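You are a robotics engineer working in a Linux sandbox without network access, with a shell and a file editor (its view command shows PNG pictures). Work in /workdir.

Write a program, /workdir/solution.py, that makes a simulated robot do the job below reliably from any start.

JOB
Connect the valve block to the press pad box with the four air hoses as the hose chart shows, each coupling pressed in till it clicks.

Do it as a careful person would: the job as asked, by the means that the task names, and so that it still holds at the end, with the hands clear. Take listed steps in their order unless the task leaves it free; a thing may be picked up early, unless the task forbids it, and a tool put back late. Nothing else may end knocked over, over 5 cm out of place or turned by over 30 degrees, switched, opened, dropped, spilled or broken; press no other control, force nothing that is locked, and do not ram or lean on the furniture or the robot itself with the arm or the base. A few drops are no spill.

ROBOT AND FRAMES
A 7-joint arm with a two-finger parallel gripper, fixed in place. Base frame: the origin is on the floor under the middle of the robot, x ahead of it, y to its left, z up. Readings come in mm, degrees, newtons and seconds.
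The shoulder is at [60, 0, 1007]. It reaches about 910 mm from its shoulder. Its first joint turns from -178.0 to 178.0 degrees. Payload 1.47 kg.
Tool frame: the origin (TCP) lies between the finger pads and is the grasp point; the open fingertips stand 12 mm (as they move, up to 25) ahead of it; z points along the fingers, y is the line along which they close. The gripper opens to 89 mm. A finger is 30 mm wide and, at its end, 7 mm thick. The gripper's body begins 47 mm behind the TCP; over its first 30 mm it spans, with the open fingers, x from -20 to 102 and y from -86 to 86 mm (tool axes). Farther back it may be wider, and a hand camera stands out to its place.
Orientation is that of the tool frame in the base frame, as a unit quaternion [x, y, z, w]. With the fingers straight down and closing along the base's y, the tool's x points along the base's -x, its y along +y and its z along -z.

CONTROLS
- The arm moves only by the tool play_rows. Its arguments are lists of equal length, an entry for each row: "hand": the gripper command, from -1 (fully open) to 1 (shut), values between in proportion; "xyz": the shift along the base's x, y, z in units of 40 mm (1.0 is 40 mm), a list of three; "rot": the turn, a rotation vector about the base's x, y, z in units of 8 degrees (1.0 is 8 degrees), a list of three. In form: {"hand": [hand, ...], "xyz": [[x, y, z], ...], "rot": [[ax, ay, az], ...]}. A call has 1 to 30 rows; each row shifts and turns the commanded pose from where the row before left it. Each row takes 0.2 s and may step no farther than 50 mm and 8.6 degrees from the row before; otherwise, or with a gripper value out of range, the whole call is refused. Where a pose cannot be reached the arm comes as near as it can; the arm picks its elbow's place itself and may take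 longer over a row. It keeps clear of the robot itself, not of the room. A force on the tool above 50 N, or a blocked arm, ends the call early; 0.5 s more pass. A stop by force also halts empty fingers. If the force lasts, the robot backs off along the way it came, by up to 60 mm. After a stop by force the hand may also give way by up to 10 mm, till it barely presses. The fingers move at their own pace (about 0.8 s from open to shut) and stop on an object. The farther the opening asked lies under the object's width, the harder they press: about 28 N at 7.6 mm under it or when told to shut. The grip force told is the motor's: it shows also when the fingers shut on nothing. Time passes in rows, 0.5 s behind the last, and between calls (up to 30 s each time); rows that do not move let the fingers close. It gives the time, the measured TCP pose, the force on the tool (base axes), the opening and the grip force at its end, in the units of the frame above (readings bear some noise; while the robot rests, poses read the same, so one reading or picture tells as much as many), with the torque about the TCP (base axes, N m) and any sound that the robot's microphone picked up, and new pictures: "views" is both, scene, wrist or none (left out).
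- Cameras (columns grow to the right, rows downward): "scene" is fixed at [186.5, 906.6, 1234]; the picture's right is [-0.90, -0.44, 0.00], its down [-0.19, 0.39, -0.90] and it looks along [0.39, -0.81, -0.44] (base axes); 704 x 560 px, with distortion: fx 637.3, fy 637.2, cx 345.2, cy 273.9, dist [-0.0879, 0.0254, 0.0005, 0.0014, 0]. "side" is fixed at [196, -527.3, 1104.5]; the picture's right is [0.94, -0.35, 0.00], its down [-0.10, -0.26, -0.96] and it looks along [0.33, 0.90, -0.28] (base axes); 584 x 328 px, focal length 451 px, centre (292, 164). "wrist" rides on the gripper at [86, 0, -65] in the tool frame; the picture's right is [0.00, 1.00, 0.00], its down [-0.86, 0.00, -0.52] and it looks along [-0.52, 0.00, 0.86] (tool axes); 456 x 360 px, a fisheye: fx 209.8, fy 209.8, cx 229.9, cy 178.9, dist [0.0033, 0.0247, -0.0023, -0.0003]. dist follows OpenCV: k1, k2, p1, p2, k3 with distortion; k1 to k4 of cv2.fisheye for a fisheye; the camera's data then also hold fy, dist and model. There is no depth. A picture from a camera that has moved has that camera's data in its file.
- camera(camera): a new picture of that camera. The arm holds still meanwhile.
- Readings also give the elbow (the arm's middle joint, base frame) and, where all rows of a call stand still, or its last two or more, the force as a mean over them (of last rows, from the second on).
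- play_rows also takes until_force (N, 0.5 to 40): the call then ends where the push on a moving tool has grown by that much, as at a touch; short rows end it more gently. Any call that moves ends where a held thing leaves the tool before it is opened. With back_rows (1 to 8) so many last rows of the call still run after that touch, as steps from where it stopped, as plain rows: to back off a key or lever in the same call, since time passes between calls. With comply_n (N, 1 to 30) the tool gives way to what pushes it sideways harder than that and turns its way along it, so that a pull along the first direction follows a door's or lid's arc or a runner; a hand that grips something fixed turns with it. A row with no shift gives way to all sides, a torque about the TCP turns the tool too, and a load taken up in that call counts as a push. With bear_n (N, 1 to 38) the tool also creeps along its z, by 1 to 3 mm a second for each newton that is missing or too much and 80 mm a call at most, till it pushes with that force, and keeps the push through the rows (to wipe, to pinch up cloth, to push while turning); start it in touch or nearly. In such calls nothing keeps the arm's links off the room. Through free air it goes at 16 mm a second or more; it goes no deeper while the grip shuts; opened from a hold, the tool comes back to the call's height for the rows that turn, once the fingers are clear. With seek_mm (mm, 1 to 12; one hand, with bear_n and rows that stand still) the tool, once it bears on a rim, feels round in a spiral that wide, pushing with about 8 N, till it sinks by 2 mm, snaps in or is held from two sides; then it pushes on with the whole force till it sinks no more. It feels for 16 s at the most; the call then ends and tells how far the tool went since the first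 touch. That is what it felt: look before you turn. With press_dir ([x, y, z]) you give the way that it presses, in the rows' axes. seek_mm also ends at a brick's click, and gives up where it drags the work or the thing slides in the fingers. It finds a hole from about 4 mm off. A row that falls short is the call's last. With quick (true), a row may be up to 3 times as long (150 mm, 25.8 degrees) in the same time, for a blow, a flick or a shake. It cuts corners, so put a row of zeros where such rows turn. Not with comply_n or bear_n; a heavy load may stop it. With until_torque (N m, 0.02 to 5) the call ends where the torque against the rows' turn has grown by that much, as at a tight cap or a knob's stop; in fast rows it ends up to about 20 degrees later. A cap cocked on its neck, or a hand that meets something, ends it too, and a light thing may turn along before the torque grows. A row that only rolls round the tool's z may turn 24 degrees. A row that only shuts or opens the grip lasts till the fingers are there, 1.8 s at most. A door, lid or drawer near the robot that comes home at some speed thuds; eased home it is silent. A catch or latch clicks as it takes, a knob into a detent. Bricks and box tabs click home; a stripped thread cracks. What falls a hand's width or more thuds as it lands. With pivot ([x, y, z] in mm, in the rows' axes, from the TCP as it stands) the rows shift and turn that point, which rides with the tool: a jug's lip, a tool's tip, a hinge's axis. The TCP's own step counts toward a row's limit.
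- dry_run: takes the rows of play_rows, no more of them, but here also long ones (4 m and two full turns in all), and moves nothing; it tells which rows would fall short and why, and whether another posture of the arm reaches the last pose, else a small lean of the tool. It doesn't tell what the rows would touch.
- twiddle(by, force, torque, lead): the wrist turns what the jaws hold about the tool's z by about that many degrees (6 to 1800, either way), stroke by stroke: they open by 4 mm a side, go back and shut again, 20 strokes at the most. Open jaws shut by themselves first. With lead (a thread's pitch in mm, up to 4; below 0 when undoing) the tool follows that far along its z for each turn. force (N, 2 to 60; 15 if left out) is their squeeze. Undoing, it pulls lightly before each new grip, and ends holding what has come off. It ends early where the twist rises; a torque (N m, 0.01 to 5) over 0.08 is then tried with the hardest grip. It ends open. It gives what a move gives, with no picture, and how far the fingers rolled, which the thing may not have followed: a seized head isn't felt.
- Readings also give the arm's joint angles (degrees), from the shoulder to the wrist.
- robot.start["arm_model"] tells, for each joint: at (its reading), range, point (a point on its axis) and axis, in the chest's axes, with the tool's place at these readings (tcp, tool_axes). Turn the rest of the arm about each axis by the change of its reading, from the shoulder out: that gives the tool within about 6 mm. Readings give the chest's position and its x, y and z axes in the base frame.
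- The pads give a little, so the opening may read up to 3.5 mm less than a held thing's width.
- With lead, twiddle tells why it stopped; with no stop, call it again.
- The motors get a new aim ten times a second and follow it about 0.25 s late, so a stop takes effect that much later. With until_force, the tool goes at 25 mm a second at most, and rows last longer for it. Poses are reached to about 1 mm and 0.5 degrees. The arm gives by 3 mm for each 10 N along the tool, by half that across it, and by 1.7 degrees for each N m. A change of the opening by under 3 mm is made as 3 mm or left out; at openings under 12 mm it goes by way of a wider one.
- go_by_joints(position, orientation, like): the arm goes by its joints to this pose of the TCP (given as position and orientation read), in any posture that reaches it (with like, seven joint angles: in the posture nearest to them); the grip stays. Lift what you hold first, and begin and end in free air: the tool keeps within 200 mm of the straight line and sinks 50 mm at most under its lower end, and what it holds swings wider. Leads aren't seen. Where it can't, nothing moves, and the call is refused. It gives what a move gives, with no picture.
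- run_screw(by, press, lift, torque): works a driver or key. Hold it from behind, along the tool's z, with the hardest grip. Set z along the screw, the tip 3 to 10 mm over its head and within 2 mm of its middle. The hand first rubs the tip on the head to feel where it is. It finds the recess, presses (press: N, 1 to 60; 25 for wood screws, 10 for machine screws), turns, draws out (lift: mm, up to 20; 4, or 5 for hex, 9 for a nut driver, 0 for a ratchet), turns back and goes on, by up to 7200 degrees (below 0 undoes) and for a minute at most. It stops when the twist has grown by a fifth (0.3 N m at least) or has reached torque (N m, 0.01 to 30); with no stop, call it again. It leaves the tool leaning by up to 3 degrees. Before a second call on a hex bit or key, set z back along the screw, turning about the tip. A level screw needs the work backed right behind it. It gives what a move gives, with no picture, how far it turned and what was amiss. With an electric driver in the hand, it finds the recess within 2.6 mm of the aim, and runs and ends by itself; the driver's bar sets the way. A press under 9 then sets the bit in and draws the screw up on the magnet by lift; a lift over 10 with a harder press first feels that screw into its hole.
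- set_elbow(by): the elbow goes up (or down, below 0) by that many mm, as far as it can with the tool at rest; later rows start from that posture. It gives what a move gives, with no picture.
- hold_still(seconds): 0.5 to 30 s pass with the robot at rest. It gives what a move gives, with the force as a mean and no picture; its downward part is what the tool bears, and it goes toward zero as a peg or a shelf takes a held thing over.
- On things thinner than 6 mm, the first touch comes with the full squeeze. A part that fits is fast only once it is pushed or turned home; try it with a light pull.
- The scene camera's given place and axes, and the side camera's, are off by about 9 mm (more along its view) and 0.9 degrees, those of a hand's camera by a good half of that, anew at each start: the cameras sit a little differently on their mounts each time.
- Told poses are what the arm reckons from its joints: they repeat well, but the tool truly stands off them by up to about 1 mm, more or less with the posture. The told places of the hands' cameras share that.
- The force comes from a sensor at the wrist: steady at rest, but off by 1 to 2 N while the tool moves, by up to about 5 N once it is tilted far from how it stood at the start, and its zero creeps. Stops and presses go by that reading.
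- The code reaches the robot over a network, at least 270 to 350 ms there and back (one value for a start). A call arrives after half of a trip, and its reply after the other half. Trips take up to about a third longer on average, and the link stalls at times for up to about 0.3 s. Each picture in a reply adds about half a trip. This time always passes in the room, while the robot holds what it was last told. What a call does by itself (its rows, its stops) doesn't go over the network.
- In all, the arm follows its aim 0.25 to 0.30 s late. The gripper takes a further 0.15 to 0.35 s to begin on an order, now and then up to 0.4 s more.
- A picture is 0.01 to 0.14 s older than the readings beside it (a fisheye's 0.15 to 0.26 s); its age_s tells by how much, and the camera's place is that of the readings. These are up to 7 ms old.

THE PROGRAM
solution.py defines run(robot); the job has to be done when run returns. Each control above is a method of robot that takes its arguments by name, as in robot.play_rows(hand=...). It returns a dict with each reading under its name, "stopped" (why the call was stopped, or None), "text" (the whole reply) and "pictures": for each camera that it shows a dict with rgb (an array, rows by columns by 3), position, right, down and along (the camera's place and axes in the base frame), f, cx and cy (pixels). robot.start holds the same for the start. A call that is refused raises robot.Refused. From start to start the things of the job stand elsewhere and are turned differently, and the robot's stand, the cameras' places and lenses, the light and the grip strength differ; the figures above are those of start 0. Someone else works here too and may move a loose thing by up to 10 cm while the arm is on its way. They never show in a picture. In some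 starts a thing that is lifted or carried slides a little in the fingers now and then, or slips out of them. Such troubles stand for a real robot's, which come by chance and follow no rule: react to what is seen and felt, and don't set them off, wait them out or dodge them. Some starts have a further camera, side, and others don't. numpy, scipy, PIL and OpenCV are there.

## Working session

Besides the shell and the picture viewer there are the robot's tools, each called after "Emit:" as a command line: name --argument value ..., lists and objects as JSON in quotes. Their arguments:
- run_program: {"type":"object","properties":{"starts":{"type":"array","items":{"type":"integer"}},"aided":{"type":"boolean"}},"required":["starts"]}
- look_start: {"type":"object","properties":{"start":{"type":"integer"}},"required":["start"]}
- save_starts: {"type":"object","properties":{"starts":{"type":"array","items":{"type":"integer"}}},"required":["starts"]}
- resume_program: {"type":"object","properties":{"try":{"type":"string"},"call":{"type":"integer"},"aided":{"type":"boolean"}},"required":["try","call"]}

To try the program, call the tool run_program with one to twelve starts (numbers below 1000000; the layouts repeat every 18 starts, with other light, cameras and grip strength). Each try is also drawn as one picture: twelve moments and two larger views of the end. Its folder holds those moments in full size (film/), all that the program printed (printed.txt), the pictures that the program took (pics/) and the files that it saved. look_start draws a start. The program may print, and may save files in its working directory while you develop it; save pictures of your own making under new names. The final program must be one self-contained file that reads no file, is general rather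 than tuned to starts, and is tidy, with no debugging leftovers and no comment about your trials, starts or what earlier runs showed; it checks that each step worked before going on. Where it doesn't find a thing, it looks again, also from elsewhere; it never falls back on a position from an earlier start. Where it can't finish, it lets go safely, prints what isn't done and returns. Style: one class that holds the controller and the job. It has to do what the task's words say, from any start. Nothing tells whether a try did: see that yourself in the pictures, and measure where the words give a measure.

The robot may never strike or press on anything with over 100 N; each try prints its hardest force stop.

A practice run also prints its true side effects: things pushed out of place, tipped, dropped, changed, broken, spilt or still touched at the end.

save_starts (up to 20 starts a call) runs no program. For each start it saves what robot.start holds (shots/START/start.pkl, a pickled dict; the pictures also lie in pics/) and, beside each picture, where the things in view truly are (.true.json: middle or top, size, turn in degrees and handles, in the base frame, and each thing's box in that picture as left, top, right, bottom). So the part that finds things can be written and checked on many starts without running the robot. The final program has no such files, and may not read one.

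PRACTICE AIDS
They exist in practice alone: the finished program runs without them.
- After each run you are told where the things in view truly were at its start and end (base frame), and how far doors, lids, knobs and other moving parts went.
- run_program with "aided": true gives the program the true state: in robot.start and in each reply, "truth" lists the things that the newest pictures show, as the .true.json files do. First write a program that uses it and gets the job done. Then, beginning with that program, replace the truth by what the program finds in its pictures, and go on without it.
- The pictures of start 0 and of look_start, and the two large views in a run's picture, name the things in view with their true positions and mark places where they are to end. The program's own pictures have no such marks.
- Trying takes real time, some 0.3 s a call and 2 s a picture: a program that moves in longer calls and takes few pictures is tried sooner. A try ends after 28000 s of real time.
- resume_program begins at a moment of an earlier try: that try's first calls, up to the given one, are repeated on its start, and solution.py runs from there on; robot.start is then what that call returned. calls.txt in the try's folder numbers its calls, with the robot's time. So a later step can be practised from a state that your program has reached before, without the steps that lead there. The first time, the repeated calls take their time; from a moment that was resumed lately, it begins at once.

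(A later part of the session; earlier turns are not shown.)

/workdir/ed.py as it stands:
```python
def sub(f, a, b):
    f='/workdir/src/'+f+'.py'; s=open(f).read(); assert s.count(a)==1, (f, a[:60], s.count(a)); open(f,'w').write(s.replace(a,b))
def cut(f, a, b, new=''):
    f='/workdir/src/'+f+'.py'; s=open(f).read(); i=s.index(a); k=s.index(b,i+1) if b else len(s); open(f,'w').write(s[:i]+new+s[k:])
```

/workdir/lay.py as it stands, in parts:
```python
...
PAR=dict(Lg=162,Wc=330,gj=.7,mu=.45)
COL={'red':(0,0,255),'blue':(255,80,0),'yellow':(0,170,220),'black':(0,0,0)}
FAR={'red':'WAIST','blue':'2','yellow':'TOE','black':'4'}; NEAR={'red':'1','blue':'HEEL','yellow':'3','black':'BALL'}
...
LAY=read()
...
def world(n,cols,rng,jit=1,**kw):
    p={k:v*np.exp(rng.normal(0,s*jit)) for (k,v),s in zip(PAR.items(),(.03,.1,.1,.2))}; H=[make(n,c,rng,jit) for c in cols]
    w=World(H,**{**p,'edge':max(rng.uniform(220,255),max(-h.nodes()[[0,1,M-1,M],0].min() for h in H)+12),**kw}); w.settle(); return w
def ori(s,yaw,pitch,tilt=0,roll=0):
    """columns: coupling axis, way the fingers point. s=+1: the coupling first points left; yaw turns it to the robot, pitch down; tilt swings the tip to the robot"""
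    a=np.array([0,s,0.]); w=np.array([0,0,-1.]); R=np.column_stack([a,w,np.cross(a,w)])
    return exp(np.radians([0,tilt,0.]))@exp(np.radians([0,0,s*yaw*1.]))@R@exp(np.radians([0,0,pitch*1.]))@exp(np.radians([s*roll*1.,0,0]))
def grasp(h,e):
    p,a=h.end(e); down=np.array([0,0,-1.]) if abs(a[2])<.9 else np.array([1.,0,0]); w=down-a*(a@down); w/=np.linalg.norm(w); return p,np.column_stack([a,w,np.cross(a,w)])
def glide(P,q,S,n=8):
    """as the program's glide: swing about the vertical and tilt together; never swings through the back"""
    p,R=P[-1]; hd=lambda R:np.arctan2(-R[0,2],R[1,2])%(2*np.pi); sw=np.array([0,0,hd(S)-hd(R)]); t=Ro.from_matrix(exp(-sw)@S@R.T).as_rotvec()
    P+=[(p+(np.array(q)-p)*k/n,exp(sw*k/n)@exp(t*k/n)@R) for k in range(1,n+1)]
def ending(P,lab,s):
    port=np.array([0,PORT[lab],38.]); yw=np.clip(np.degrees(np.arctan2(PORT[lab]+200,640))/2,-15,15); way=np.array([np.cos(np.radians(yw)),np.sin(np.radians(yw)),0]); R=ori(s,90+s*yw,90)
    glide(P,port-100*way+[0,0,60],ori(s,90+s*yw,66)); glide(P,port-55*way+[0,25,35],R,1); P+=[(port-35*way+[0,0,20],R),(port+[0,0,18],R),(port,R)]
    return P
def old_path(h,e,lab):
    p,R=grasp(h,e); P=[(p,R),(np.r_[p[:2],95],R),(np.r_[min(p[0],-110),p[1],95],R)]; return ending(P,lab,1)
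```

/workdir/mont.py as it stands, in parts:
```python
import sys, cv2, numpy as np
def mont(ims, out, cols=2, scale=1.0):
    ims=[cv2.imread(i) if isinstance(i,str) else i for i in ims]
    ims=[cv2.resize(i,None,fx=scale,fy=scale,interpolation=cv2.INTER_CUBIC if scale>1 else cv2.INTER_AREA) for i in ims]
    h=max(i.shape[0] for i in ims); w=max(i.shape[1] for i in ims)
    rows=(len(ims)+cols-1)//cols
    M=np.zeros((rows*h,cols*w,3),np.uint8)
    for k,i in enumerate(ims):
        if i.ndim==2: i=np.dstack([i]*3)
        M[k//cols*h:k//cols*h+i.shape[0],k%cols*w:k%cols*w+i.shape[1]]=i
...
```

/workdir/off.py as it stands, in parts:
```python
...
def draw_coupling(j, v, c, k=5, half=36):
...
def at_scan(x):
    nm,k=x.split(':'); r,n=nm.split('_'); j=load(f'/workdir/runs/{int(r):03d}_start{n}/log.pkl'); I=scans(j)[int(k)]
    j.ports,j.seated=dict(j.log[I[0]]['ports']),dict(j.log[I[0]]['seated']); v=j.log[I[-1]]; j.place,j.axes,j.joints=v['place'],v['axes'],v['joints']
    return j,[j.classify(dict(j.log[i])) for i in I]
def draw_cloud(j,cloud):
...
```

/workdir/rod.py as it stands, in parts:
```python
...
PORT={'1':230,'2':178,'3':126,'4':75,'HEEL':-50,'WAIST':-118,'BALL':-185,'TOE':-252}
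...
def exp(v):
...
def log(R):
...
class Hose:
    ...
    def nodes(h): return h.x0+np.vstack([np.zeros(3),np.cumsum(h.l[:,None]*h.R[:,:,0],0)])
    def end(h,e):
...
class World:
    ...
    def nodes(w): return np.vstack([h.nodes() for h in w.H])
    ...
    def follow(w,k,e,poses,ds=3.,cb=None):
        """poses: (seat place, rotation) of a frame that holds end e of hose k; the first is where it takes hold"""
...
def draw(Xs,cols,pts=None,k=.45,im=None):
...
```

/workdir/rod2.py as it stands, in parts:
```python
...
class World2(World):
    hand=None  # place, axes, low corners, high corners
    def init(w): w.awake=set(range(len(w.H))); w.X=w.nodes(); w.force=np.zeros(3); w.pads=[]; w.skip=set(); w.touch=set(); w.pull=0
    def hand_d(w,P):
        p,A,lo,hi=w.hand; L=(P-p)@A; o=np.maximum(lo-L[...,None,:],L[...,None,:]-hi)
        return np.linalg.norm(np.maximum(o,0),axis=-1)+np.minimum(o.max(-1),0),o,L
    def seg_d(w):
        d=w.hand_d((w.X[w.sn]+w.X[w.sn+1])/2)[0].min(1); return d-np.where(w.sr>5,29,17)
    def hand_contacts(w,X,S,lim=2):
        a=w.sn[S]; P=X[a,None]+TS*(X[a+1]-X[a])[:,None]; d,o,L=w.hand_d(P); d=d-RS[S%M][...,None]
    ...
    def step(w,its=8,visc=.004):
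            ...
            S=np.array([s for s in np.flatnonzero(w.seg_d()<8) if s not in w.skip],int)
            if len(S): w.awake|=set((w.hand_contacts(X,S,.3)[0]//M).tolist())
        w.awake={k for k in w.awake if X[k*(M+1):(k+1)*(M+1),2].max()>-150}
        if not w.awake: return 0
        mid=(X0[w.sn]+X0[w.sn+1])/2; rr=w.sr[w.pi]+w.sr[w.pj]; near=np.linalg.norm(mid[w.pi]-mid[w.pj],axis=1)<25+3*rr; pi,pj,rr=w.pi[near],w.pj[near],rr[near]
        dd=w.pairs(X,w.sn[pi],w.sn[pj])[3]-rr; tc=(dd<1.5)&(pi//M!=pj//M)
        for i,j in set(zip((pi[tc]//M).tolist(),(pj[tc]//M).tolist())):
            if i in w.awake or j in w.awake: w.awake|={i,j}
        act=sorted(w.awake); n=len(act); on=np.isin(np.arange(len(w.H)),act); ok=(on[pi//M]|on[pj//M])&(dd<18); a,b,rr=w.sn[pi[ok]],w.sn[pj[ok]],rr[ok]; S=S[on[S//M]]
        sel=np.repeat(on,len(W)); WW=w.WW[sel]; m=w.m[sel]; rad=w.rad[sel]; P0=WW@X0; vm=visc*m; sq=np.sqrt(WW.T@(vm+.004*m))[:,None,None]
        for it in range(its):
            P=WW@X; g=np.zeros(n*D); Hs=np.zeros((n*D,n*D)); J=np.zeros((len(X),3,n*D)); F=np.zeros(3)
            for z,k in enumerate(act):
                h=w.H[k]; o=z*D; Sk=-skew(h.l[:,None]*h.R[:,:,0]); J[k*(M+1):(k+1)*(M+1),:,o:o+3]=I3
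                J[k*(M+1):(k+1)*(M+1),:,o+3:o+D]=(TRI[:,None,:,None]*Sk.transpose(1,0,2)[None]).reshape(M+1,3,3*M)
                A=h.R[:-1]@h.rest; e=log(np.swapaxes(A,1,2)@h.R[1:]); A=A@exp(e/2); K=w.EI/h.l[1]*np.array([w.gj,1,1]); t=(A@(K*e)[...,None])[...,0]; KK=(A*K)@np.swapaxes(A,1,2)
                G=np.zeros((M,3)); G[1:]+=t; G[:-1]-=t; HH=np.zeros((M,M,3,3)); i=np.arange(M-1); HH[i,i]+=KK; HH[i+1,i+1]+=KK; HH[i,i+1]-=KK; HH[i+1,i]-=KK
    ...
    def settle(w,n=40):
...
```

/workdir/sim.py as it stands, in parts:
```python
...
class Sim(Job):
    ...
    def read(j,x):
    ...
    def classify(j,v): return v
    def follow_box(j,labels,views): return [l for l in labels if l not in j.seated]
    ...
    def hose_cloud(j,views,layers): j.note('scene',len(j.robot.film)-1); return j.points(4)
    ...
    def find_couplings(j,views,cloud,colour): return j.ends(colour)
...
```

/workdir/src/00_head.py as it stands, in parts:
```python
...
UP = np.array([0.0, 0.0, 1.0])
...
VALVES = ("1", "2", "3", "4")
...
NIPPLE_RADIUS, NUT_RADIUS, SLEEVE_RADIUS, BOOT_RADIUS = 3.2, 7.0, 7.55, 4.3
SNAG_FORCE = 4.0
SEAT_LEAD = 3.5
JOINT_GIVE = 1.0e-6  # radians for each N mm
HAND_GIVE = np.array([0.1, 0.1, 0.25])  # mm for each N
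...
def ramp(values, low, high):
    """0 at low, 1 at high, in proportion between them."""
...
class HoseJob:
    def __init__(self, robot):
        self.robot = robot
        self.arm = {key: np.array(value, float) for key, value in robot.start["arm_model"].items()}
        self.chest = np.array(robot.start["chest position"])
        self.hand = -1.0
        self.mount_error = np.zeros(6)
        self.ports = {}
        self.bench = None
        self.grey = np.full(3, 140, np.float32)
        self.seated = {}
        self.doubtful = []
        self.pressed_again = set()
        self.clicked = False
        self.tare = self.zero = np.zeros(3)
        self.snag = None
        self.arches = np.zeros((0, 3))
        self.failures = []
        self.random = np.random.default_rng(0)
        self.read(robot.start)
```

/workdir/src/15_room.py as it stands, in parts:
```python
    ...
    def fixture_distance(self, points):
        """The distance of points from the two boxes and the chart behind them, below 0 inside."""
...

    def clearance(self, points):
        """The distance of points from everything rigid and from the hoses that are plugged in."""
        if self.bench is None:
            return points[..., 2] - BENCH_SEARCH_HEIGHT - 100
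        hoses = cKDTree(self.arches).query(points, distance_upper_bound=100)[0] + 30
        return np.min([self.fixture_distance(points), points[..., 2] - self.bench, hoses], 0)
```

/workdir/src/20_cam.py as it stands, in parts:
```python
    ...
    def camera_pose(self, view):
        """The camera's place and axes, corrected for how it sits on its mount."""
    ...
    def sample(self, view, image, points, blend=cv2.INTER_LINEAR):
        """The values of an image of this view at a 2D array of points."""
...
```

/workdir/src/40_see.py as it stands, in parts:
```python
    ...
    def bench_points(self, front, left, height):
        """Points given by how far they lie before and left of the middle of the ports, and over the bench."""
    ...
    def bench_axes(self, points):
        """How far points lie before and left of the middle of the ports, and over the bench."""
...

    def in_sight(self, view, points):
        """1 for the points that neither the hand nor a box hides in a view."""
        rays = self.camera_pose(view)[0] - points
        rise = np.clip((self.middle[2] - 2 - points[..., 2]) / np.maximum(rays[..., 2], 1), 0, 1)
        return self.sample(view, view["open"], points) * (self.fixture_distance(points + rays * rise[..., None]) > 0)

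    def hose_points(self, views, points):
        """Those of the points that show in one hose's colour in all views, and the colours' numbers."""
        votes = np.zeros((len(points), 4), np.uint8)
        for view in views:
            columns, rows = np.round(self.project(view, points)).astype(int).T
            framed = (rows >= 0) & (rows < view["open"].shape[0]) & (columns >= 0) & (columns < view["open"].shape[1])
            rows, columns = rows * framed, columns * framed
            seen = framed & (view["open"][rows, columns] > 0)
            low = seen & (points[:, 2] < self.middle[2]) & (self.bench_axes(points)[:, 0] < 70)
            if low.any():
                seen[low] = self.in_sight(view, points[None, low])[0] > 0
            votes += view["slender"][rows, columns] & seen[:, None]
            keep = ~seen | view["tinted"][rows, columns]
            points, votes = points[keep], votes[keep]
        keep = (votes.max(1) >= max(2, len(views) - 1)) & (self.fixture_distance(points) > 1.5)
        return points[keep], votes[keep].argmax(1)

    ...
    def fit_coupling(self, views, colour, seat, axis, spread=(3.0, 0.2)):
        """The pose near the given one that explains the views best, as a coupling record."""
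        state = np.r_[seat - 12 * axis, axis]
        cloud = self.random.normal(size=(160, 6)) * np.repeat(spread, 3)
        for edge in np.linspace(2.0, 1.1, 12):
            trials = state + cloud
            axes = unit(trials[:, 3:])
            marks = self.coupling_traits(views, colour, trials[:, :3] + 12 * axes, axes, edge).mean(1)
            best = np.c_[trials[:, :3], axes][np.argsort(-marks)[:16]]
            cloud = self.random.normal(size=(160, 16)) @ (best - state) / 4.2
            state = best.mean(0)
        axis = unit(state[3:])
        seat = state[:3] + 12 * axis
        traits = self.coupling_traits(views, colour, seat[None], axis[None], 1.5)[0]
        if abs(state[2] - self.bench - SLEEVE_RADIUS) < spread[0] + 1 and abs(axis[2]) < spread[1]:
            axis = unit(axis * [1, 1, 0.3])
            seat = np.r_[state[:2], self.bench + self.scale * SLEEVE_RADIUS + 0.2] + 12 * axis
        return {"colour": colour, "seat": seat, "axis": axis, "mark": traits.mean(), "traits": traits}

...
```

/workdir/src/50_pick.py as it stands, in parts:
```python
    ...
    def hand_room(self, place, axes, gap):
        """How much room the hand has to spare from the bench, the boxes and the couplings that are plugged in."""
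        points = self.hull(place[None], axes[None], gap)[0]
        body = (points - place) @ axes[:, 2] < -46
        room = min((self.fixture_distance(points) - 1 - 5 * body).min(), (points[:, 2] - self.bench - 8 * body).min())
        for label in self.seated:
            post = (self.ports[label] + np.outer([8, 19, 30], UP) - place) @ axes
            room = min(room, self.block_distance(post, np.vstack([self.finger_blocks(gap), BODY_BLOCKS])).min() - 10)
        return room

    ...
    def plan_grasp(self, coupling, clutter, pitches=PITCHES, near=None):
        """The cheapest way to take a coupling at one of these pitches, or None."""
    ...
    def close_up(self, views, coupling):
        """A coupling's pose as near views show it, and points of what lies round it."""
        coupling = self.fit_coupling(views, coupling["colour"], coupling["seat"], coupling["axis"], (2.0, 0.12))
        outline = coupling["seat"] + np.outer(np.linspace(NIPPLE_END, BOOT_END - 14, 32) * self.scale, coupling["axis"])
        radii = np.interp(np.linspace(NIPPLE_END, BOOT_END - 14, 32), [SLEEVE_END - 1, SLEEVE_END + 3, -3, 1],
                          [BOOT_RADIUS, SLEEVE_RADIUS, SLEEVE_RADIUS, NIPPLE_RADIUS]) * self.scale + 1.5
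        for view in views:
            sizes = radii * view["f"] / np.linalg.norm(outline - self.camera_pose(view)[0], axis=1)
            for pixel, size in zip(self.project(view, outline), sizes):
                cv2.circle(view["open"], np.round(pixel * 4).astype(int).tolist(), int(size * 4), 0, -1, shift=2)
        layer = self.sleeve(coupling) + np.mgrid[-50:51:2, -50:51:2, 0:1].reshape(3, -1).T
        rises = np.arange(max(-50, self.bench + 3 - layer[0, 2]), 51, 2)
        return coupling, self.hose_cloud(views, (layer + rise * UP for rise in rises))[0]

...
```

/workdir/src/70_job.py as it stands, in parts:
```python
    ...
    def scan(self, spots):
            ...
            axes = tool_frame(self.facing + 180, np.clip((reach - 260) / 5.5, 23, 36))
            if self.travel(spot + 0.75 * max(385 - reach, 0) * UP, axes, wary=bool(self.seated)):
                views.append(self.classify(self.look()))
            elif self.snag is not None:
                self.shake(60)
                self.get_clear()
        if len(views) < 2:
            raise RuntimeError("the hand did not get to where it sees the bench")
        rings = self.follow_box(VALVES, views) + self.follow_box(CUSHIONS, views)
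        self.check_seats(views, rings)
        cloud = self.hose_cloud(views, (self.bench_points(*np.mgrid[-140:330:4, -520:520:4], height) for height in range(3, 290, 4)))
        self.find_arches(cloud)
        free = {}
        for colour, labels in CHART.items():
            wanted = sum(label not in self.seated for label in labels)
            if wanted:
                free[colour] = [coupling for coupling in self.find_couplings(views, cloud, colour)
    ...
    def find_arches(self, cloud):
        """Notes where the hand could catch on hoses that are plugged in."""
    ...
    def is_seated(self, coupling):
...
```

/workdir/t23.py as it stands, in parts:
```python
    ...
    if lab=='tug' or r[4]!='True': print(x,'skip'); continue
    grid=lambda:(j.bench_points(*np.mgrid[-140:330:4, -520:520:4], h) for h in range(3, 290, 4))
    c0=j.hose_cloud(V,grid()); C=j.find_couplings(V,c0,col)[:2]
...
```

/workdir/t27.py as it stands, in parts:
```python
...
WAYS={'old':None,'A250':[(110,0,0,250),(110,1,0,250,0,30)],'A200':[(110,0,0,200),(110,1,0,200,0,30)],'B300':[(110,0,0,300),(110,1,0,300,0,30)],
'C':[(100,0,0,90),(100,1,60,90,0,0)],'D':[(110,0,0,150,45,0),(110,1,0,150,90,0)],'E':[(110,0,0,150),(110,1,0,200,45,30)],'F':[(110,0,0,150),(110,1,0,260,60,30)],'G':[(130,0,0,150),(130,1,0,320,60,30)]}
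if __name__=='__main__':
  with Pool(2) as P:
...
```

View /workdir/v/a.png

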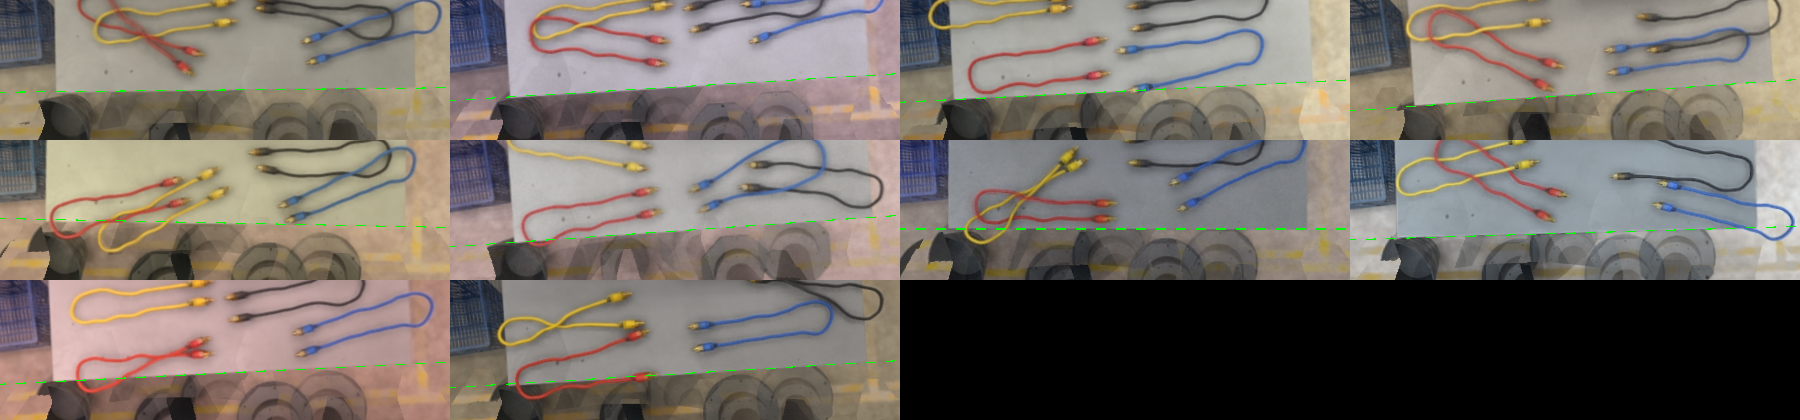

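```bash
cd /workdir && cat > t28.py <<'E'
from off import *
HoseJob.note=lambda *a:None
def find_edge(self, views):
    fronts, lefts = np.arange(170, 320, 2), np.arange(-320, 321, 4)
    options = []
    for slope in np.arange(-0.15, 0.151, 0.01):
        points = self.bench_points(fronts[:, None] + slope * lefts, lefts, 0)
        contrast = 0
        for view in views:
            tones = np.log(self.sample(view, view["rgb"].astype(np.float32), points) + 10)
            seen = self.sample(view, view["open"], points)
            contrast = contrast + (ramp(abs(tones[2:] - tones[:-2]).max(-1), 0.02, 0.1) * seen[2:] * seen[:-2]).sum(1)
        options.append((contrast.max(), slope, fronts[contrast.argmax() + 1]))
    self.edge = max(options)[1:]
for x in '16_0 16_1 16_2 16_3 16_4 15_5 16_6 16_7 16_9 16_10'.split():
  print(x,end=' ')
  for k in (0,3,6):
    j,V=at_scan(x+f':{k}'); find_edge(j,V); print(np.round(j.edge,2),end='; ')
  print()
E
python t28.py; sleep 400; cat /tmp/a.txt
```

```text
16_0 [  0.02 240.  ]; [  0.02 240.  ]; [  0.02 240.  ]; 
16_1 [  0.06 232.  ]; [  0.07 234.  ]; [  0.06 232.  ]; 
16_2 [  0.05 242.  ]; [  0.05 242.  ]; [  0.05 242.  ]; 
16_3 [  0.07 248.  ]; [  0.07 248.  ]; [  0.06 248.  ]; 
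16_4 [ -0.02 226.  ]; [ -0.02 226.  ]; [ -0.01 226.  ]; 
15_5 [  0.07 242.  ]; [  0.07 242.  ]; [  0.07 242.  ]; 
16_6 [  0. 236.]; [  0. 236.]; [  0. 236.]; 
16_7 [  0.03 246.  ]; [  0.03 244.  ]; [  0.02 244.  ]; 
16_9 [  0.05 244.  ]; [  0.05 244.  ]; [  0.05 244.  ]; 
16_10 [  0.07 248.  ]; [  0.07 248.  ]; [  0.07 248.  ]; 
```

```bash
cd /workdir && python - <<'E'
from ed import *
sub('40_see','''    def in_sight(self, view, points):
        """1 for the points that neither the hand nor a box hides in a view."""
        rays = self.camera_pose(view)[0] - points
        rise = np.clip((self.middle[2] - 2 - points[..., 2]) / np.maximum(rays[..., 2], 1), 0, 1)
        return self.sample(view, view["open"], points) * (self.fixture_distance(points + rays * rise[..., None]) > 0)
''','''    def find_edge(self, views):
        """Finds the bench's front edge as the line before the ports across which the pictures change the most."""
        fronts, lefts = np.arange(170, 320, 2), np.arange(-320, 321, 4)
        lines = []
        for slope in np.arange(-0.15, 0.151, 0.01):
            points = self.bench_points(fronts[:, None] + slope * lefts, lefts, 0)
            contrast = 0
            for view in views:
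                tones = np.log(self.sample(view, view["rgb"].astype(np.float32), points) + 10)
                seen = self.sample(view, view["open"], points)
                contrast += (ramp(abs(tones[2:] - tones[:-2]).max(-1), 0.02, 0.1) * seen[2:] * seen[:-2]).sum(1)
            lines.append((contrast.max(), slope, fronts[contrast.argmax() + 1]))
        self.edge = max(lines)[1:]

    def in_sight(self, view, points):
        """1 for the points that neither the hand, nor a box, nor the bench hides in a view."""
        rays = self.camera_pose(view)[0] - points
        over_boxes, over_bench = [points + rays * np.clip((top - points[..., 2:]) / np.maximum(rays[..., 2:], 1), 0, 1)
                                  for top in (self.middle[2] - 2, self.bench - 1)]
        clear = (self.fixture_distance(over_boxes) > 0) & (self.bench_distance(over_bench) > 0)
        return self.sample(view, view["open"], points) * clear
''')
sub('40_see','''            low = seen & (points[:, 2] < self.middle[2]) & (self.bench_axes(points)[:, 0] < 70)
''','''            low = seen & (points[:, 2] < np.where(self.bench_axes(points)[:, 0] < 70, self.middle[2], self.bench))
''')
sub('40_see','''        votes = np.zeros((len(points), 4), np.uint8)
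''','''        points = points[self.bench_distance(points) > 2]
        votes = np.zeros((len(points), 4), np.uint8)
''')
sub('40_see','''        if abs(state[2] - self.bench - SLEEVE_RADIUS) < spread[0] + 1 and abs(axis[2]) < spread[1]:
''','''        flat = abs(state[2] - self.bench - SLEEVE_RADIUS) < spread[0] + 1 and abs(axis[2]) < spread[1]
        if flat and self.overhang(state[:3]) < 0:
''')
sub('10_arm','''    def clearance(self, points):''','''    def overhang(self, points):
        """How far points lie beyond the bench's front edge, below 0 short of it."""
        local = self.bench_axes(points)
        return local[..., 0] - np.polyval(self.edge, local[..., 1])

    def bench_distance(self, points):
        return np.maximum(points[..., 2] - self.bench, self.overhang(points) - 3)

    def clearance(self, points):''')
sub('50_pick','''(points[:, 2] - self.bench - 8 * body).min())''','''(self.bench_distance(points) - 8 * body).min())''')
sub('50_pick','''        rises = np.arange(max(-50, self.bench + 3 - layer[0, 2]), 51, 2)
        return coupling, self.hose_cloud(views, (layer + rise * UP for rise in rises))[0]''','''        return coupling, self.hose_cloud(views, (layer + rise * UP for rise in range(-50, 51, 2)))[0]''')
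sub('00_head','''        self.bench = None
''','''        self.bench = None
        self.edge = None
''')
sub('70_job','''        rings = self.follow_box(VALVES, views)''','''        if self.edge is None:
            self.find_edge(views)
        rings = self.follow_box(VALVES, views)''')
sub('70_job','range(3, 290, 4)','range(LOWEST, 290, 4)')
sub('00_head','SNAG_FORCE = 4.0\n','SNAG_FORCE = 4.0\nLOWEST = -65  # how far below the bench\'s top a hose that hangs over the edge is looked for\n')
s=open('off.py').read()
s=s.replace("    return j,[j.classify(dict(j.log[i])) for i in I]","    V=[j.classify(dict(j.log[i])) for i in I]; j.find_edge(V)\n    return j,V\ndef full_cloud(j,V): return j.hose_cloud(V,(j.bench_points(*np.mgrid[-140:330:4, -520:520:4], h) for h in range(LOWEST, 290, 4)))")
open('off.py','w').write(s)
E
cat > t29.py <<'E'
from off import *
HoseJob.note=lambda *a:None
ims=[]
for x,c in (('16_3:1','yellow'),('16_9:5','blue'),('16_2:3','red'),('16_2:8','blue'),('16_4:3','yellow'),('16_10:5','red'),('16_1:5','red'),('16_6:3','blue')):
    j,V=at_scan(x); cl=full_cloud(j,V); j.find_arches(cl); C=[k for k in j.find_couplings(V,cl,c) if not j.is_seated(k)][:1]
    for k in C:
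        g=j.plan_grasp(k,cl[0]); print(x,list(j.seated),round(k['mark'],2),j.bench_axes(k['seat']).round(),k['axis'],g and (round(g['cost'],1),g['pitch'],g['roll'],g['bite'],g['posture'].round()))
        for v in sorted(V,key=lambda v:np.linalg.norm(v['position']-k['seat']))[:3]: ims.append(draw_coupling(j,v,k,k=3,half=30))
mont(ims,'v/a.png',9)
E
python t29.py; cat /tmp/a.txt
```

```text
Traceback (most recent call last):
  File "<stdin>", line 40, in <module>
  File "/workdir/ed.py", line 2, in sub
    f='/workdir/src/'+f+'.py'; s=open(f).read(); assert s.count(a)==1, (f, a[:60], s.count(a)); open(f,'w').write(s.replace(a,b))
                                                        ^^^^^^^^^^^^^
AssertionError: ('/workdir/src/10_arm.py', '    def clearance(self, points):', 0)
Traceback (most recent call last):
  File "/workdir/t29.py", line 5, in <module>
    j,V=at_scan(x); cl=full_cloud(j,V); j.find_arches(cl); C=[k for k in j.find_couplings(V,cl,c) if not j.is_seated(k)][:1]
                       ^^^^^^^^^^
NameError: name 'full_cloud' is not defined
```

```bash
cd /workdir && python - <<'E'
from ed import *
sub('15_room','''    def clearance(self, points):''','''    def overhang(self, points):
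        """How far points lie beyond the bench's front edge, below 0 short of it."""
        local = self.bench_axes(points)
        return local[..., 0] - np.polyval(self.edge, local[..., 1])

    def bench_distance(self, points):
        return np.maximum(points[..., 2] - self.bench, self.overhang(points) - 3)

    def clearance(self, points):''')
sub('50_pick','''(points[:, 2] - self.bench - 8 * body).min())''','''(self.bench_distance(points) - 8 * body).min())''')
sub('50_pick','''        rises = np.arange(max(-50, self.bench + 3 - layer[0, 2]), 51, 2)
        return coupling, self.hose_cloud(views, (layer + rise * UP for rise in rises))[0]''','''        return coupling, self.hose_cloud(views, (layer + rise * UP for rise in range(-50, 51, 2)))[0]''')
sub('00_head','''        self.bench = None
''','''        self.bench = None
        self.edge = None
''')
sub('70_job','''        rings = self.follow_box(VALVES, views)''','''        if self.edge is None:
            self.find_edge(views)
        rings = self.follow_box(VALVES, views)''')
sub('70_job','range(3, 290, 4)','range(LOWEST, 290, 4)')
sub('00_head','SNAG_FORCE = 4.0\n','SNAG_FORCE = 4.0\nLOWEST = -65  # how far below the bench\'s top a hose that hangs over the edge is looked for\n')
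s=open('off.py').read()
s=s.replace("    return j,[j.classify(dict(j.log[i])) for i in I]","    V=[j.classify(dict(j.log[i])) for i in I]; j.find_edge(V)\n    return j,V\ndef full_cloud(j,V): return j.hose_cloud(V,(j.bench_points(*np.mgrid[-140:330:4, -520:520:4], h) for h in range(LOWEST, 290, 4)))")
open('off.py','w').write(s)
E
python t29.py; cat /tmp/a.txt; for s in 1 10; do grep RESULT runs/016_start$s/notes.txt | cut -d' ' -f3- | tr '\n' ';'; echo; done
```

```text
16_3:1 ['TOE'] 0.66 [282. -48.  -9.] [-0.93 -0.08 -0.36] (0.4, 151, -8, 8.5, array([ 57.,  12.,  -3., 145.,  27.,  25.,  21.]))
16_9:5 ['TOE', '3', '4', 'BALL', '2'] 0.63 [283.  10. -15.] [-0.89 -0.2  -0.42] (0.4, 158, 345, 8.5, array([ 43.,  14.,  -3., 147.,  48.,  17., -25.]))
16_2:3 ['4', 'BALL', 'WAIST'] 0.66 [277.  -7. -19.] [-0.85 -0.04 -0.53] (0.5, 151, 8, 8.5, array([ 14.,  10.,   1., 150., -23.,  20.,  38.]))
16_2:8 ['4', 'BALL', 'WAIST', '1', '2'] 0.61 [276. -31. -17.] [-0.89 -0.04 -0.46] (0.5, 151, 8, 8.5, array([ 13.,  11.,  -0., 148., -15.,  25.,  28.]))
16_4:3 ['4', 'BALL', 'TOE'] 0.76 [ 270. -110.  -18.] [-0.82 -0.08 -0.56] (0.5, 158, 8, 11, array([   2.,   22.,   23.,  139.,  119.,  -22., -101.]))
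16_10:5 ['TOE', '3', '2', 'HEEL'] 0.91 [164.  64.   8.] [ 0.05 -1.    0.01] (0.7, 158, 0, 6.7, array([ 29.,  35.,   0., 105., -26.,  53., -45.]))
16_1:5 ['4', 'BALL', 'HEEL', '2', 'WAIST'] 0.71 [300.  -2. -21.] [-0.91 -0.1  -0.4 ] (0.3, 158, 0, 11, array([ 25.,   8.,  -1., 153.,  -1.,  18.,  18.]))
16_6:3 ['4', 'BALL', '3'] 0.84 [148. -89.   8.] [-0.57  0.82 -0.01] (0.6, 158, 0, 6.7, array([  2.,  27.,  -0., 118.,  24.,  49.,  38.]))
black 4 True;black BALL True;blue HEEL True;blue 2 True;red WAIST True;red tug True;red tug False;red tug False;red tug True;red 1 True;yellow tug False;yellow tug False;yellow tug False;yellow tug False;
yellow TOE True;yellow 3 True;yellow 3 True;blue 2 True;blue HEEL True;red WAIST True;red tug True;red tug True;red tug True;red tug True;red tug True;red tug True;black 4 False;black tug False;black tug True;
```

View /workdir/v/a.png

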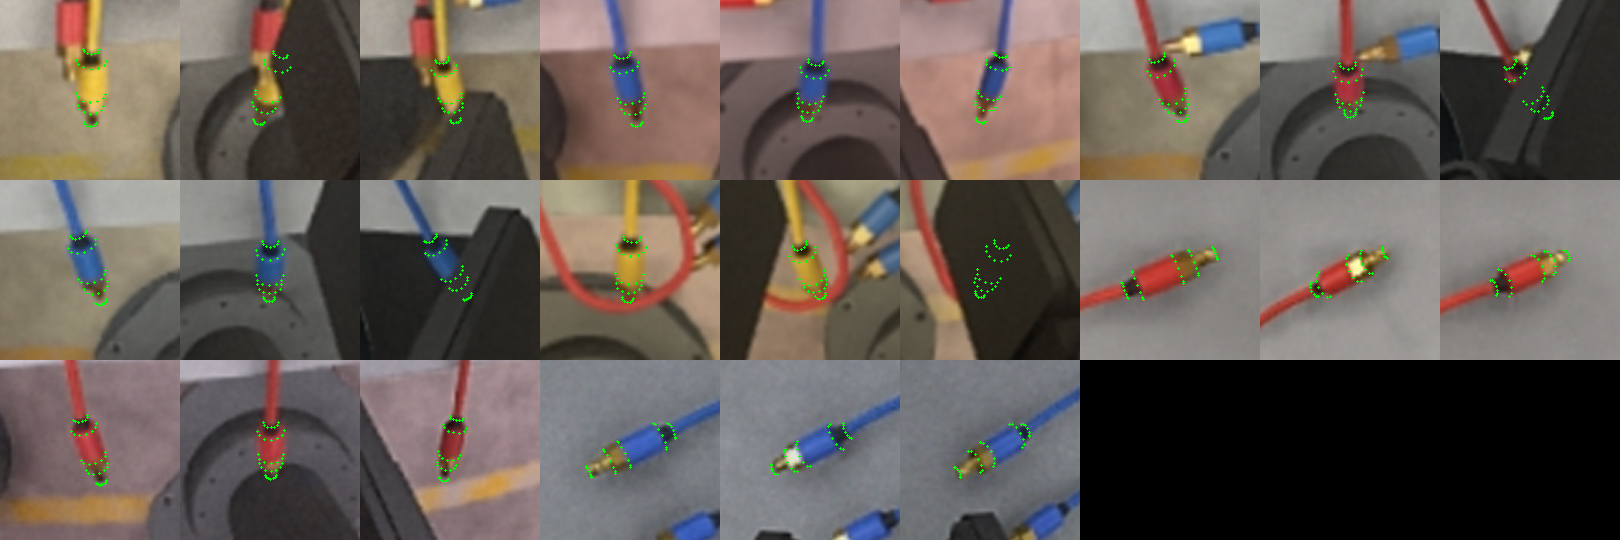

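```bash
sleep 240; cat /tmp/a.txt; ls /tmp/sim | wc -l
```

```text
27
```

```bash
sleep 100; cat /tmp/a.txt
```

```text
0 5 T 3 4 bla bla B blu red blu H! H blu blu blu blu blu blu red red red red red red  hb 11 
1 8 T 3 2 H 4 B W red red red red red red red! red 1  hb 9 
7 7 T! H blu 2 W red 1 4! 3 T! yel T 4 bla bla bla bla bla bla bla bla bla bla B!  hb 51 
9 8 T 3 4 B 2 blu H W red! red! red 1  hb 5 
10 7 B 4 T! 2 H! H W! T 3 W red red red red red red red red red red red red red! red  hb 23 
11 8 4 B W red red red red red red T 3 red red red red red red 2 H red 1  hb 41 
12 7 4 B T 3 2 blu! blu H W red red red red red red red red red red red red red red r  hb 21 
13 8 T 3 W 1 2 H 4 bla bla bla bla bla bla bla bla B  hb 19 
14 8 T 3 W 1 4 bla bla bla bla B 2 blu H  hb 14 
16 8 2 H W red! red! red 1 T yel 3 bla 4 B  hb 1 
18 8 4 B W 1 T 3 H blu blu blu blu 2! blu blu 2  hb 42 
20 8 T 3 4 B W red red red 1! red 1 2 blu H  hb 9 
21 6 4 B 3 T 2 blu H red  hb 1 
22 8 T! 2! H 2 T! 3 T W red red red 1 B bla 4  hb 15 
25 8 T! B 4 W red red 1! red 1! red H 2! 1 2 T 3  hb 19 
26 8 4 B W 1 T yel 3 2 blu! blu! blu H  hb 4 
29 8 W 1 T 3 2 blu! blu! blu blu blu! blu! bla bla bla 4 H bla B  hb 3 
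a done 25 of 30 clean 7 fell 1 moves 13.4 hb 11.2 hard 0.0 cpu 56.4 t 2013.6
```

```bash
cd /workdir && cat > t30.py <<'E'
from t27 import *
def two(a):
    n,c,e,far,way=a; rng=np.random.default_rng([n,len(c)]); w=world(n,[c],rng); h=w.H[0]; labs=(FAR[c],NEAR[c])[::1 if far else -1]
    p,R=grasp(h,e); s=np.sign(PORT[FAR[c]]); P=[(p,R),(p+[0,0,40],R)]
    for f,share,d,z,*o in way: glide(P,[-f,p[1]+share*(PORT[labs[0]]-p[1])+s*d,z],ori(s,*o) if o else R)
    w.follow(0,e,ending(P,labs[0],s)); X1=h.nodes(); w.follow(0,1-e,old_path(h,1-e,labs[1])); return X1,h.nodes()
if __name__=='__main__':
  ims=[]
  with Pool(2) as P:
    for c in COL:
      for e,far in ((0,1),(1,1),(1,0)):
        R=P.map(two,[(n,c,e,far,WAYS['D']) for n in LAY])
        for i in (0,1): im=draw([r[i] for r in R],[COL[c]]*15,k=.34); cv2.putText(im,f'e{e} far{far}',(2,14),0,.5,(0,0,0)); ims.append(im[:245])
  mont(ims,'v/a.png',6)
E
time python t30.py
```

```text
real	1m20.439s
user	2m31.287s
sys	0m0.110s
```

View /workdir/v/a.png

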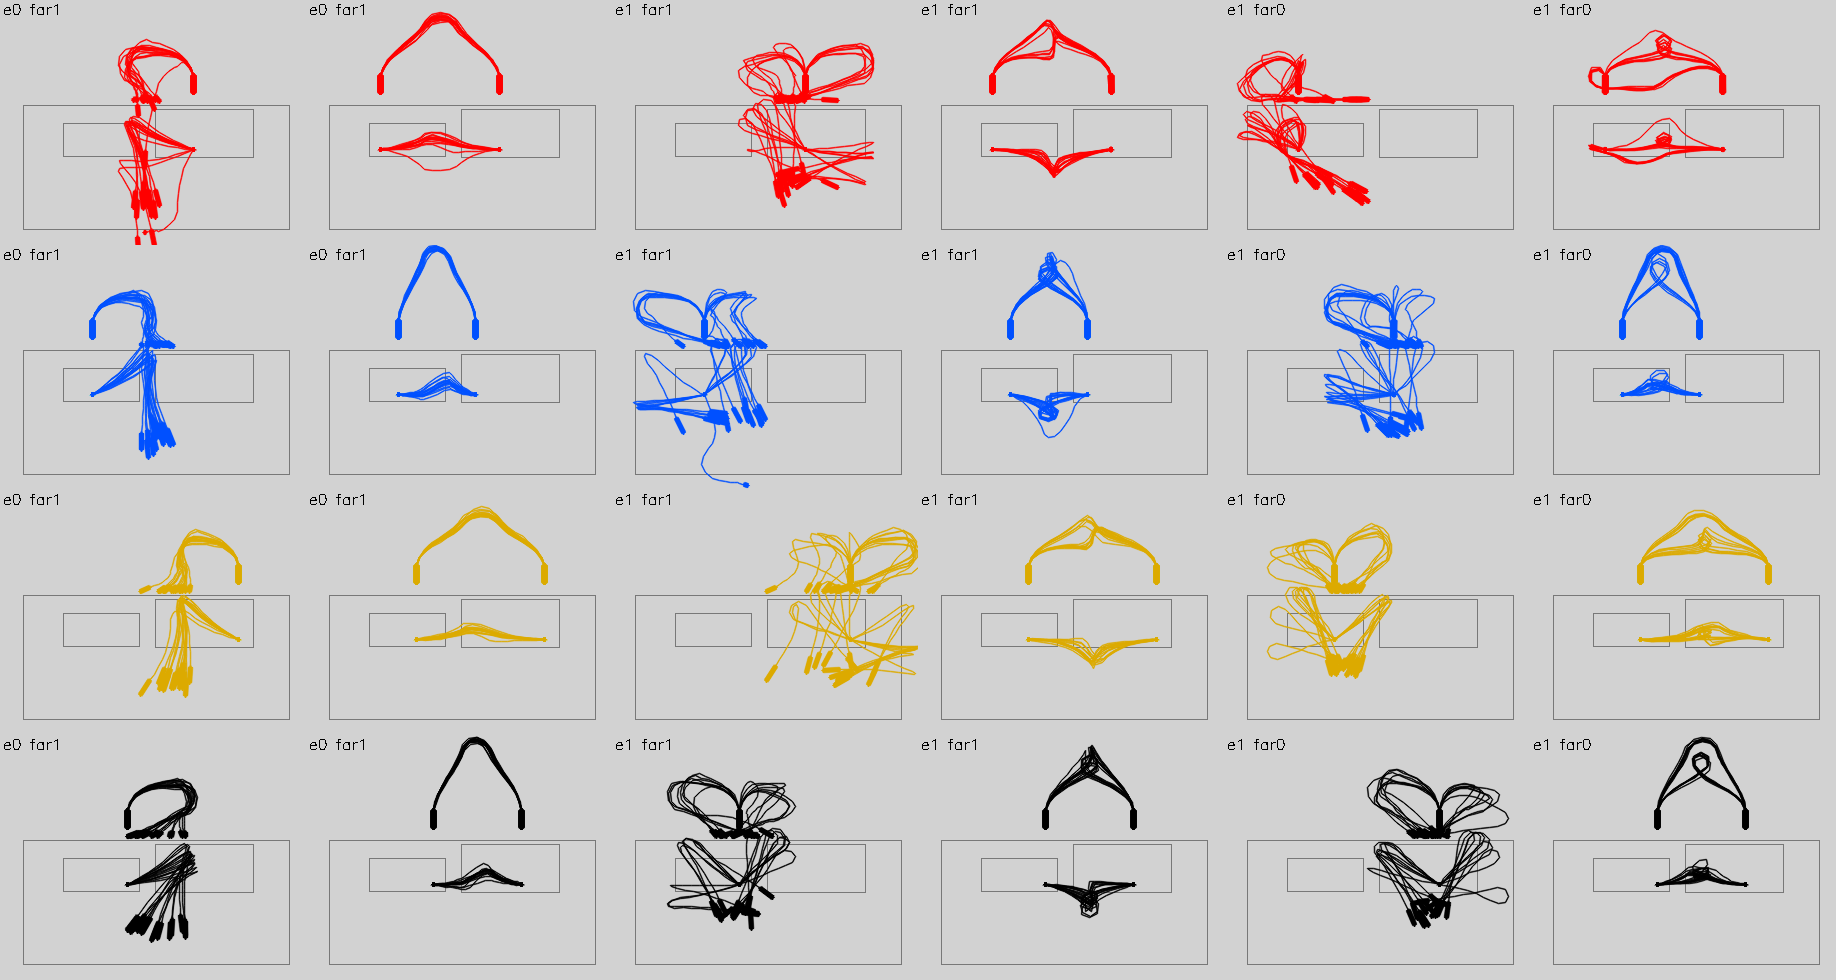

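```bash
cd /workdir && cat > t31.py <<'E'
from t30 import *
import sys
W2=eval(sys.argv[1]); e,far=eval(sys.argv[2]); ims=[]; K=list(LAY)
with Pool(2) as P:
  for way in W2:
    for c in COL:
        R=P.map(two,[(n,c,e,far,way) for n in K]); im=draw([r[1] for r in R],[(150,150,150)]*15,k=.34); ims.append(draw([r[0] for r in R],[COL[c]]*15,k=.34,im=im)[:245,20:-20])
        f=np.array([-r[0][0 if e else -1,0] for r in R]); print(c,'loops',sum(np.ptp(np.sign(np.diff(r[1][3:-3,1])))>0 for r in R),np.percentile(f,[0,20,50,80,100]).astype(int),end='; ')
    print()
mont(ims,'v/a.png',8)
E
time python t31.py "[[(120,0,60,150,45,0),(130,0,40,150,125,0),(110,1,0,150,115,0)],[(120,0,120,150,45,0),(140,0,120,150,135,0),(110,1,0,150,110,0)],[(150,0,0,150,135,0),(110,1,0,150,110,0)],[(150,0,60,200,150,0),(110,1,0,150,110,0)]]" 1,0
```

```text
red loops 0 [126 140 164 194 260]; blue loops 5 [ 80  92  98 111 119]; yellow loops 4 [ 46  78 104 113 181]; black loops 4 [ 35  76  93 142 154]; 
red loops 0 [ 90 121 137 167 235]; blue loops 8 [ 92  95 108 167 218]; yellow loops 0 [ 66  96 118 149 158]; black loops 1 [ 36 105 131 146 161]; 
red loops 0 [134 148 177 206 260]; blue loops 4 [ 72  84 105 110 116]; yellow loops 4 [ 47  78  87 113 146]; black loops 4 [ 34  72 111 142 179]; 
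red loops 0 [111 134 172 273 292]; blue loops 5 [ 89  96 124 228 296]; yellow loops 0 [ 84 110 134 167 182]; black loops 0 [109 131 163 180 263]; 
real	1m49.143s
user	3m25.944s
sys	0m0.084s
```

View /workdir/v/a.png

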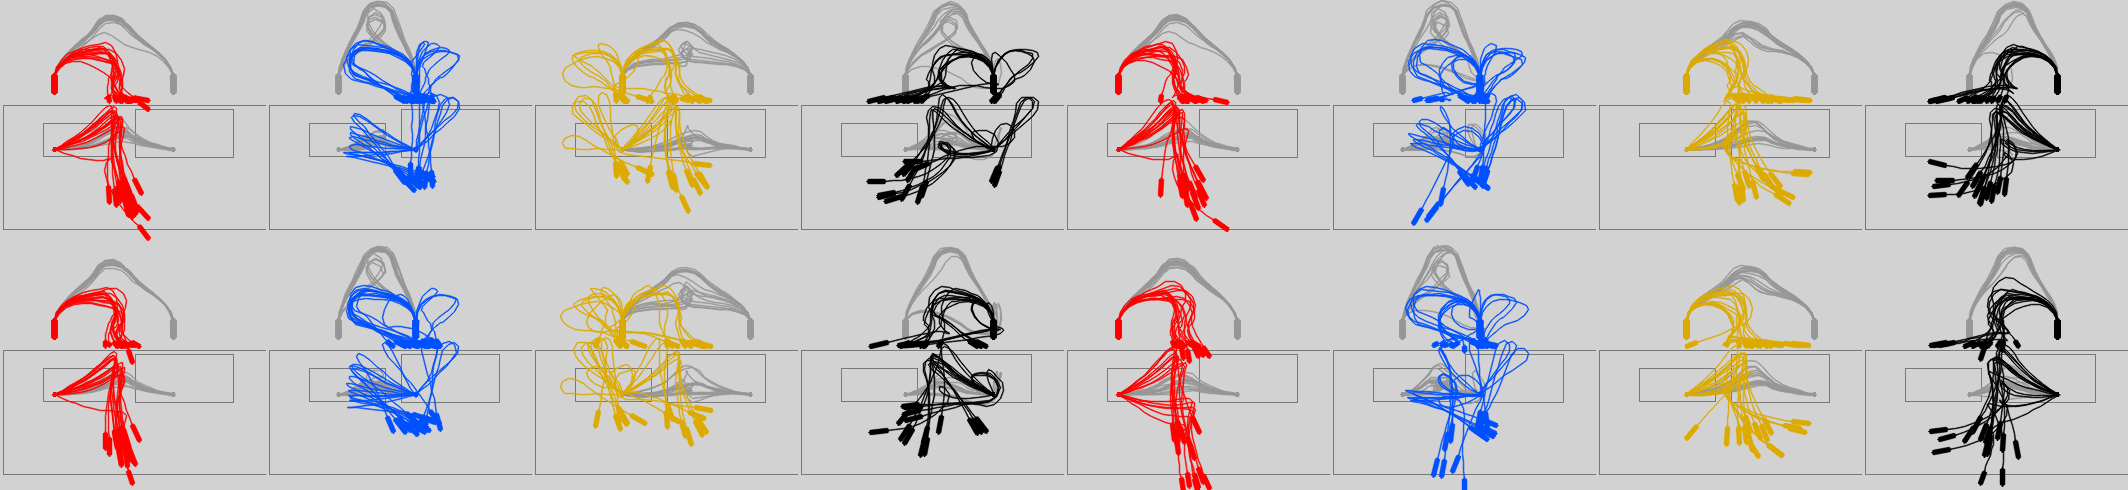

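```bash
cd /workdir && python - <<'E'
s=open('rod2.py').read()
s=s.replace("        act=sorted(w.awake);","        w.awake-=w.frozen\n        if not w.awake: return 0\n        act=sorted(w.awake);").replace("    hand=None ","    frozen=set(); hand=None ")
s+='''    def follow(w,k,e,poses,ds=3.5,cb=None):
        h=w.H[k]; s=e*(M-1); p0,R0=poses[0]; lp=R0.T@(h.nodes()[s:s+2].mean(0)-p0); lR=R0.T@h.R[s]
        for (p,R),(q,S) in zip(poses,poses[1:]):
            v=log(S@R.T); c=int(max(np.linalg.norm(q-p)/ds,np.degrees(np.linalg.norm(v))/ds*2))+1
            for t in np.arange(1,c+1)/c:
                T=exp(v*t)@R; h.fix[s]=(p+(q-p)*t+T@lp,T@lR,0); w.awake.add(k); w.step()
                if cb: cb()
        w.settle()
'''
open('rod2.py','w').write(s)
E
cat > t32.py <<'E'
from rod2 import *
import lay,copy,sys,time
from multiprocessing import Pool
lay.World=World2
def stage_path(h,e,lab,x):
    p,R=grasp(h,e); s=np.sign(PORT[lab]); P=[(p,R),(p+[0,0,45],R)]
    for f,d,z,yaw,pitch in np.reshape(x,(-1,5)): glide(P,[-f,PORT[lab]-s*d,z],ori(s,yaw,pitch))
    return ending(P,lab,s)
ARCH={}
for c in COL:
    w=world(2,[c],np.random.default_rng(1),0,edge=400); h=w.H[0]; w.follow(0,0,stage_path(h,0,FAR[c],[110,170,150,45,0,110,0,150,90,0])); w.follow(0,1,old_path(h,1,NEAR[c])); ARCH[c]=h
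def case(a):
    x,seed=a; rng=np.random.default_rng(seed); n=int(rng.choice(list(LAY))); c=list(COL)[seed%4]; e=int(seed%12>=8); lab=(FAR,NEAR)[e][c]
    w=world(n,[c],rng); h=w.H[0]; O=[k for k in COL if k!=c and rng.random()<.4]
    w=World2([h]+[copy.deepcopy(ARCH[k]) for k in O],**dict(PAR,mu=w.mu),edge=w.edge); w.frozen=set(range(1,4)); w.init(); T=[]
    w.follow(0,e,stage_path(h,e,lab,x),cb=lambda:T.append(h.end(1-e)[0])); T=np.array(T); p,ax=h.end(1-e); s=np.sign(PORT[lab]); rp=lambda v,a,b:np.clip((v-a)/(b-a),0,1)
    cost=np.array([2*rp(-p[2],10,50),.5*rp(-p[0]-w.edge,-40,20),1.5*rp(-p[0]+25*ax[0],85,45),rp(s*(PORT[lab]-p[1]),60,0),1.5*rp(s*(PORT[lab]-h.nodes()[M//2,1]),60,0),.5*rp(ax[0],-.6,0),.3*rp(-T[:,0].min()-w.edge,-30,20)])
    return cost,h.nodes(),c,e
def hand_front(x):
    return min(f+25*np.sin(np.radians(p-22))-15-np.sin(np.radians(y))*(111*np.cos(np.radians(p-22))-85*np.sin(np.radians(p-22))) for f,d,z,y,p in np.reshape(x,(-1,5)))
if __name__=='__main__':
  m=np.array([130,170,180,50,15,130,10,180,80,30.]); sd=np.array([25,45,45,20,18,25,45,45,20,18.]); rng=np.random.default_rng(0)
  with Pool(2) as P:
    for g in range(6):
        X=[]
        while len(X)<20:
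            x=m+sd*rng.normal(size=10)
            if hand_front(x)>20 and max(x[2],x[7])<290: X.append(x)
        C=[np.mean([r[0] for r in P.map(case,[(x,g*100+s) for s in range(24)])],0) for x in X]; I=np.argsort([c.sum() for c in C]); B=np.array(X)[I[:6]]; m=B.mean(0); sd=.6*sd+.4*B.std(0)
        print(g,m,sd,C[I[0]]*100,round(np.median([c.sum() for c in C]),2),flush=True)
E
nohup python t32.py > /tmp/b.txt 2>&1 &
```

```text
(no output)
```

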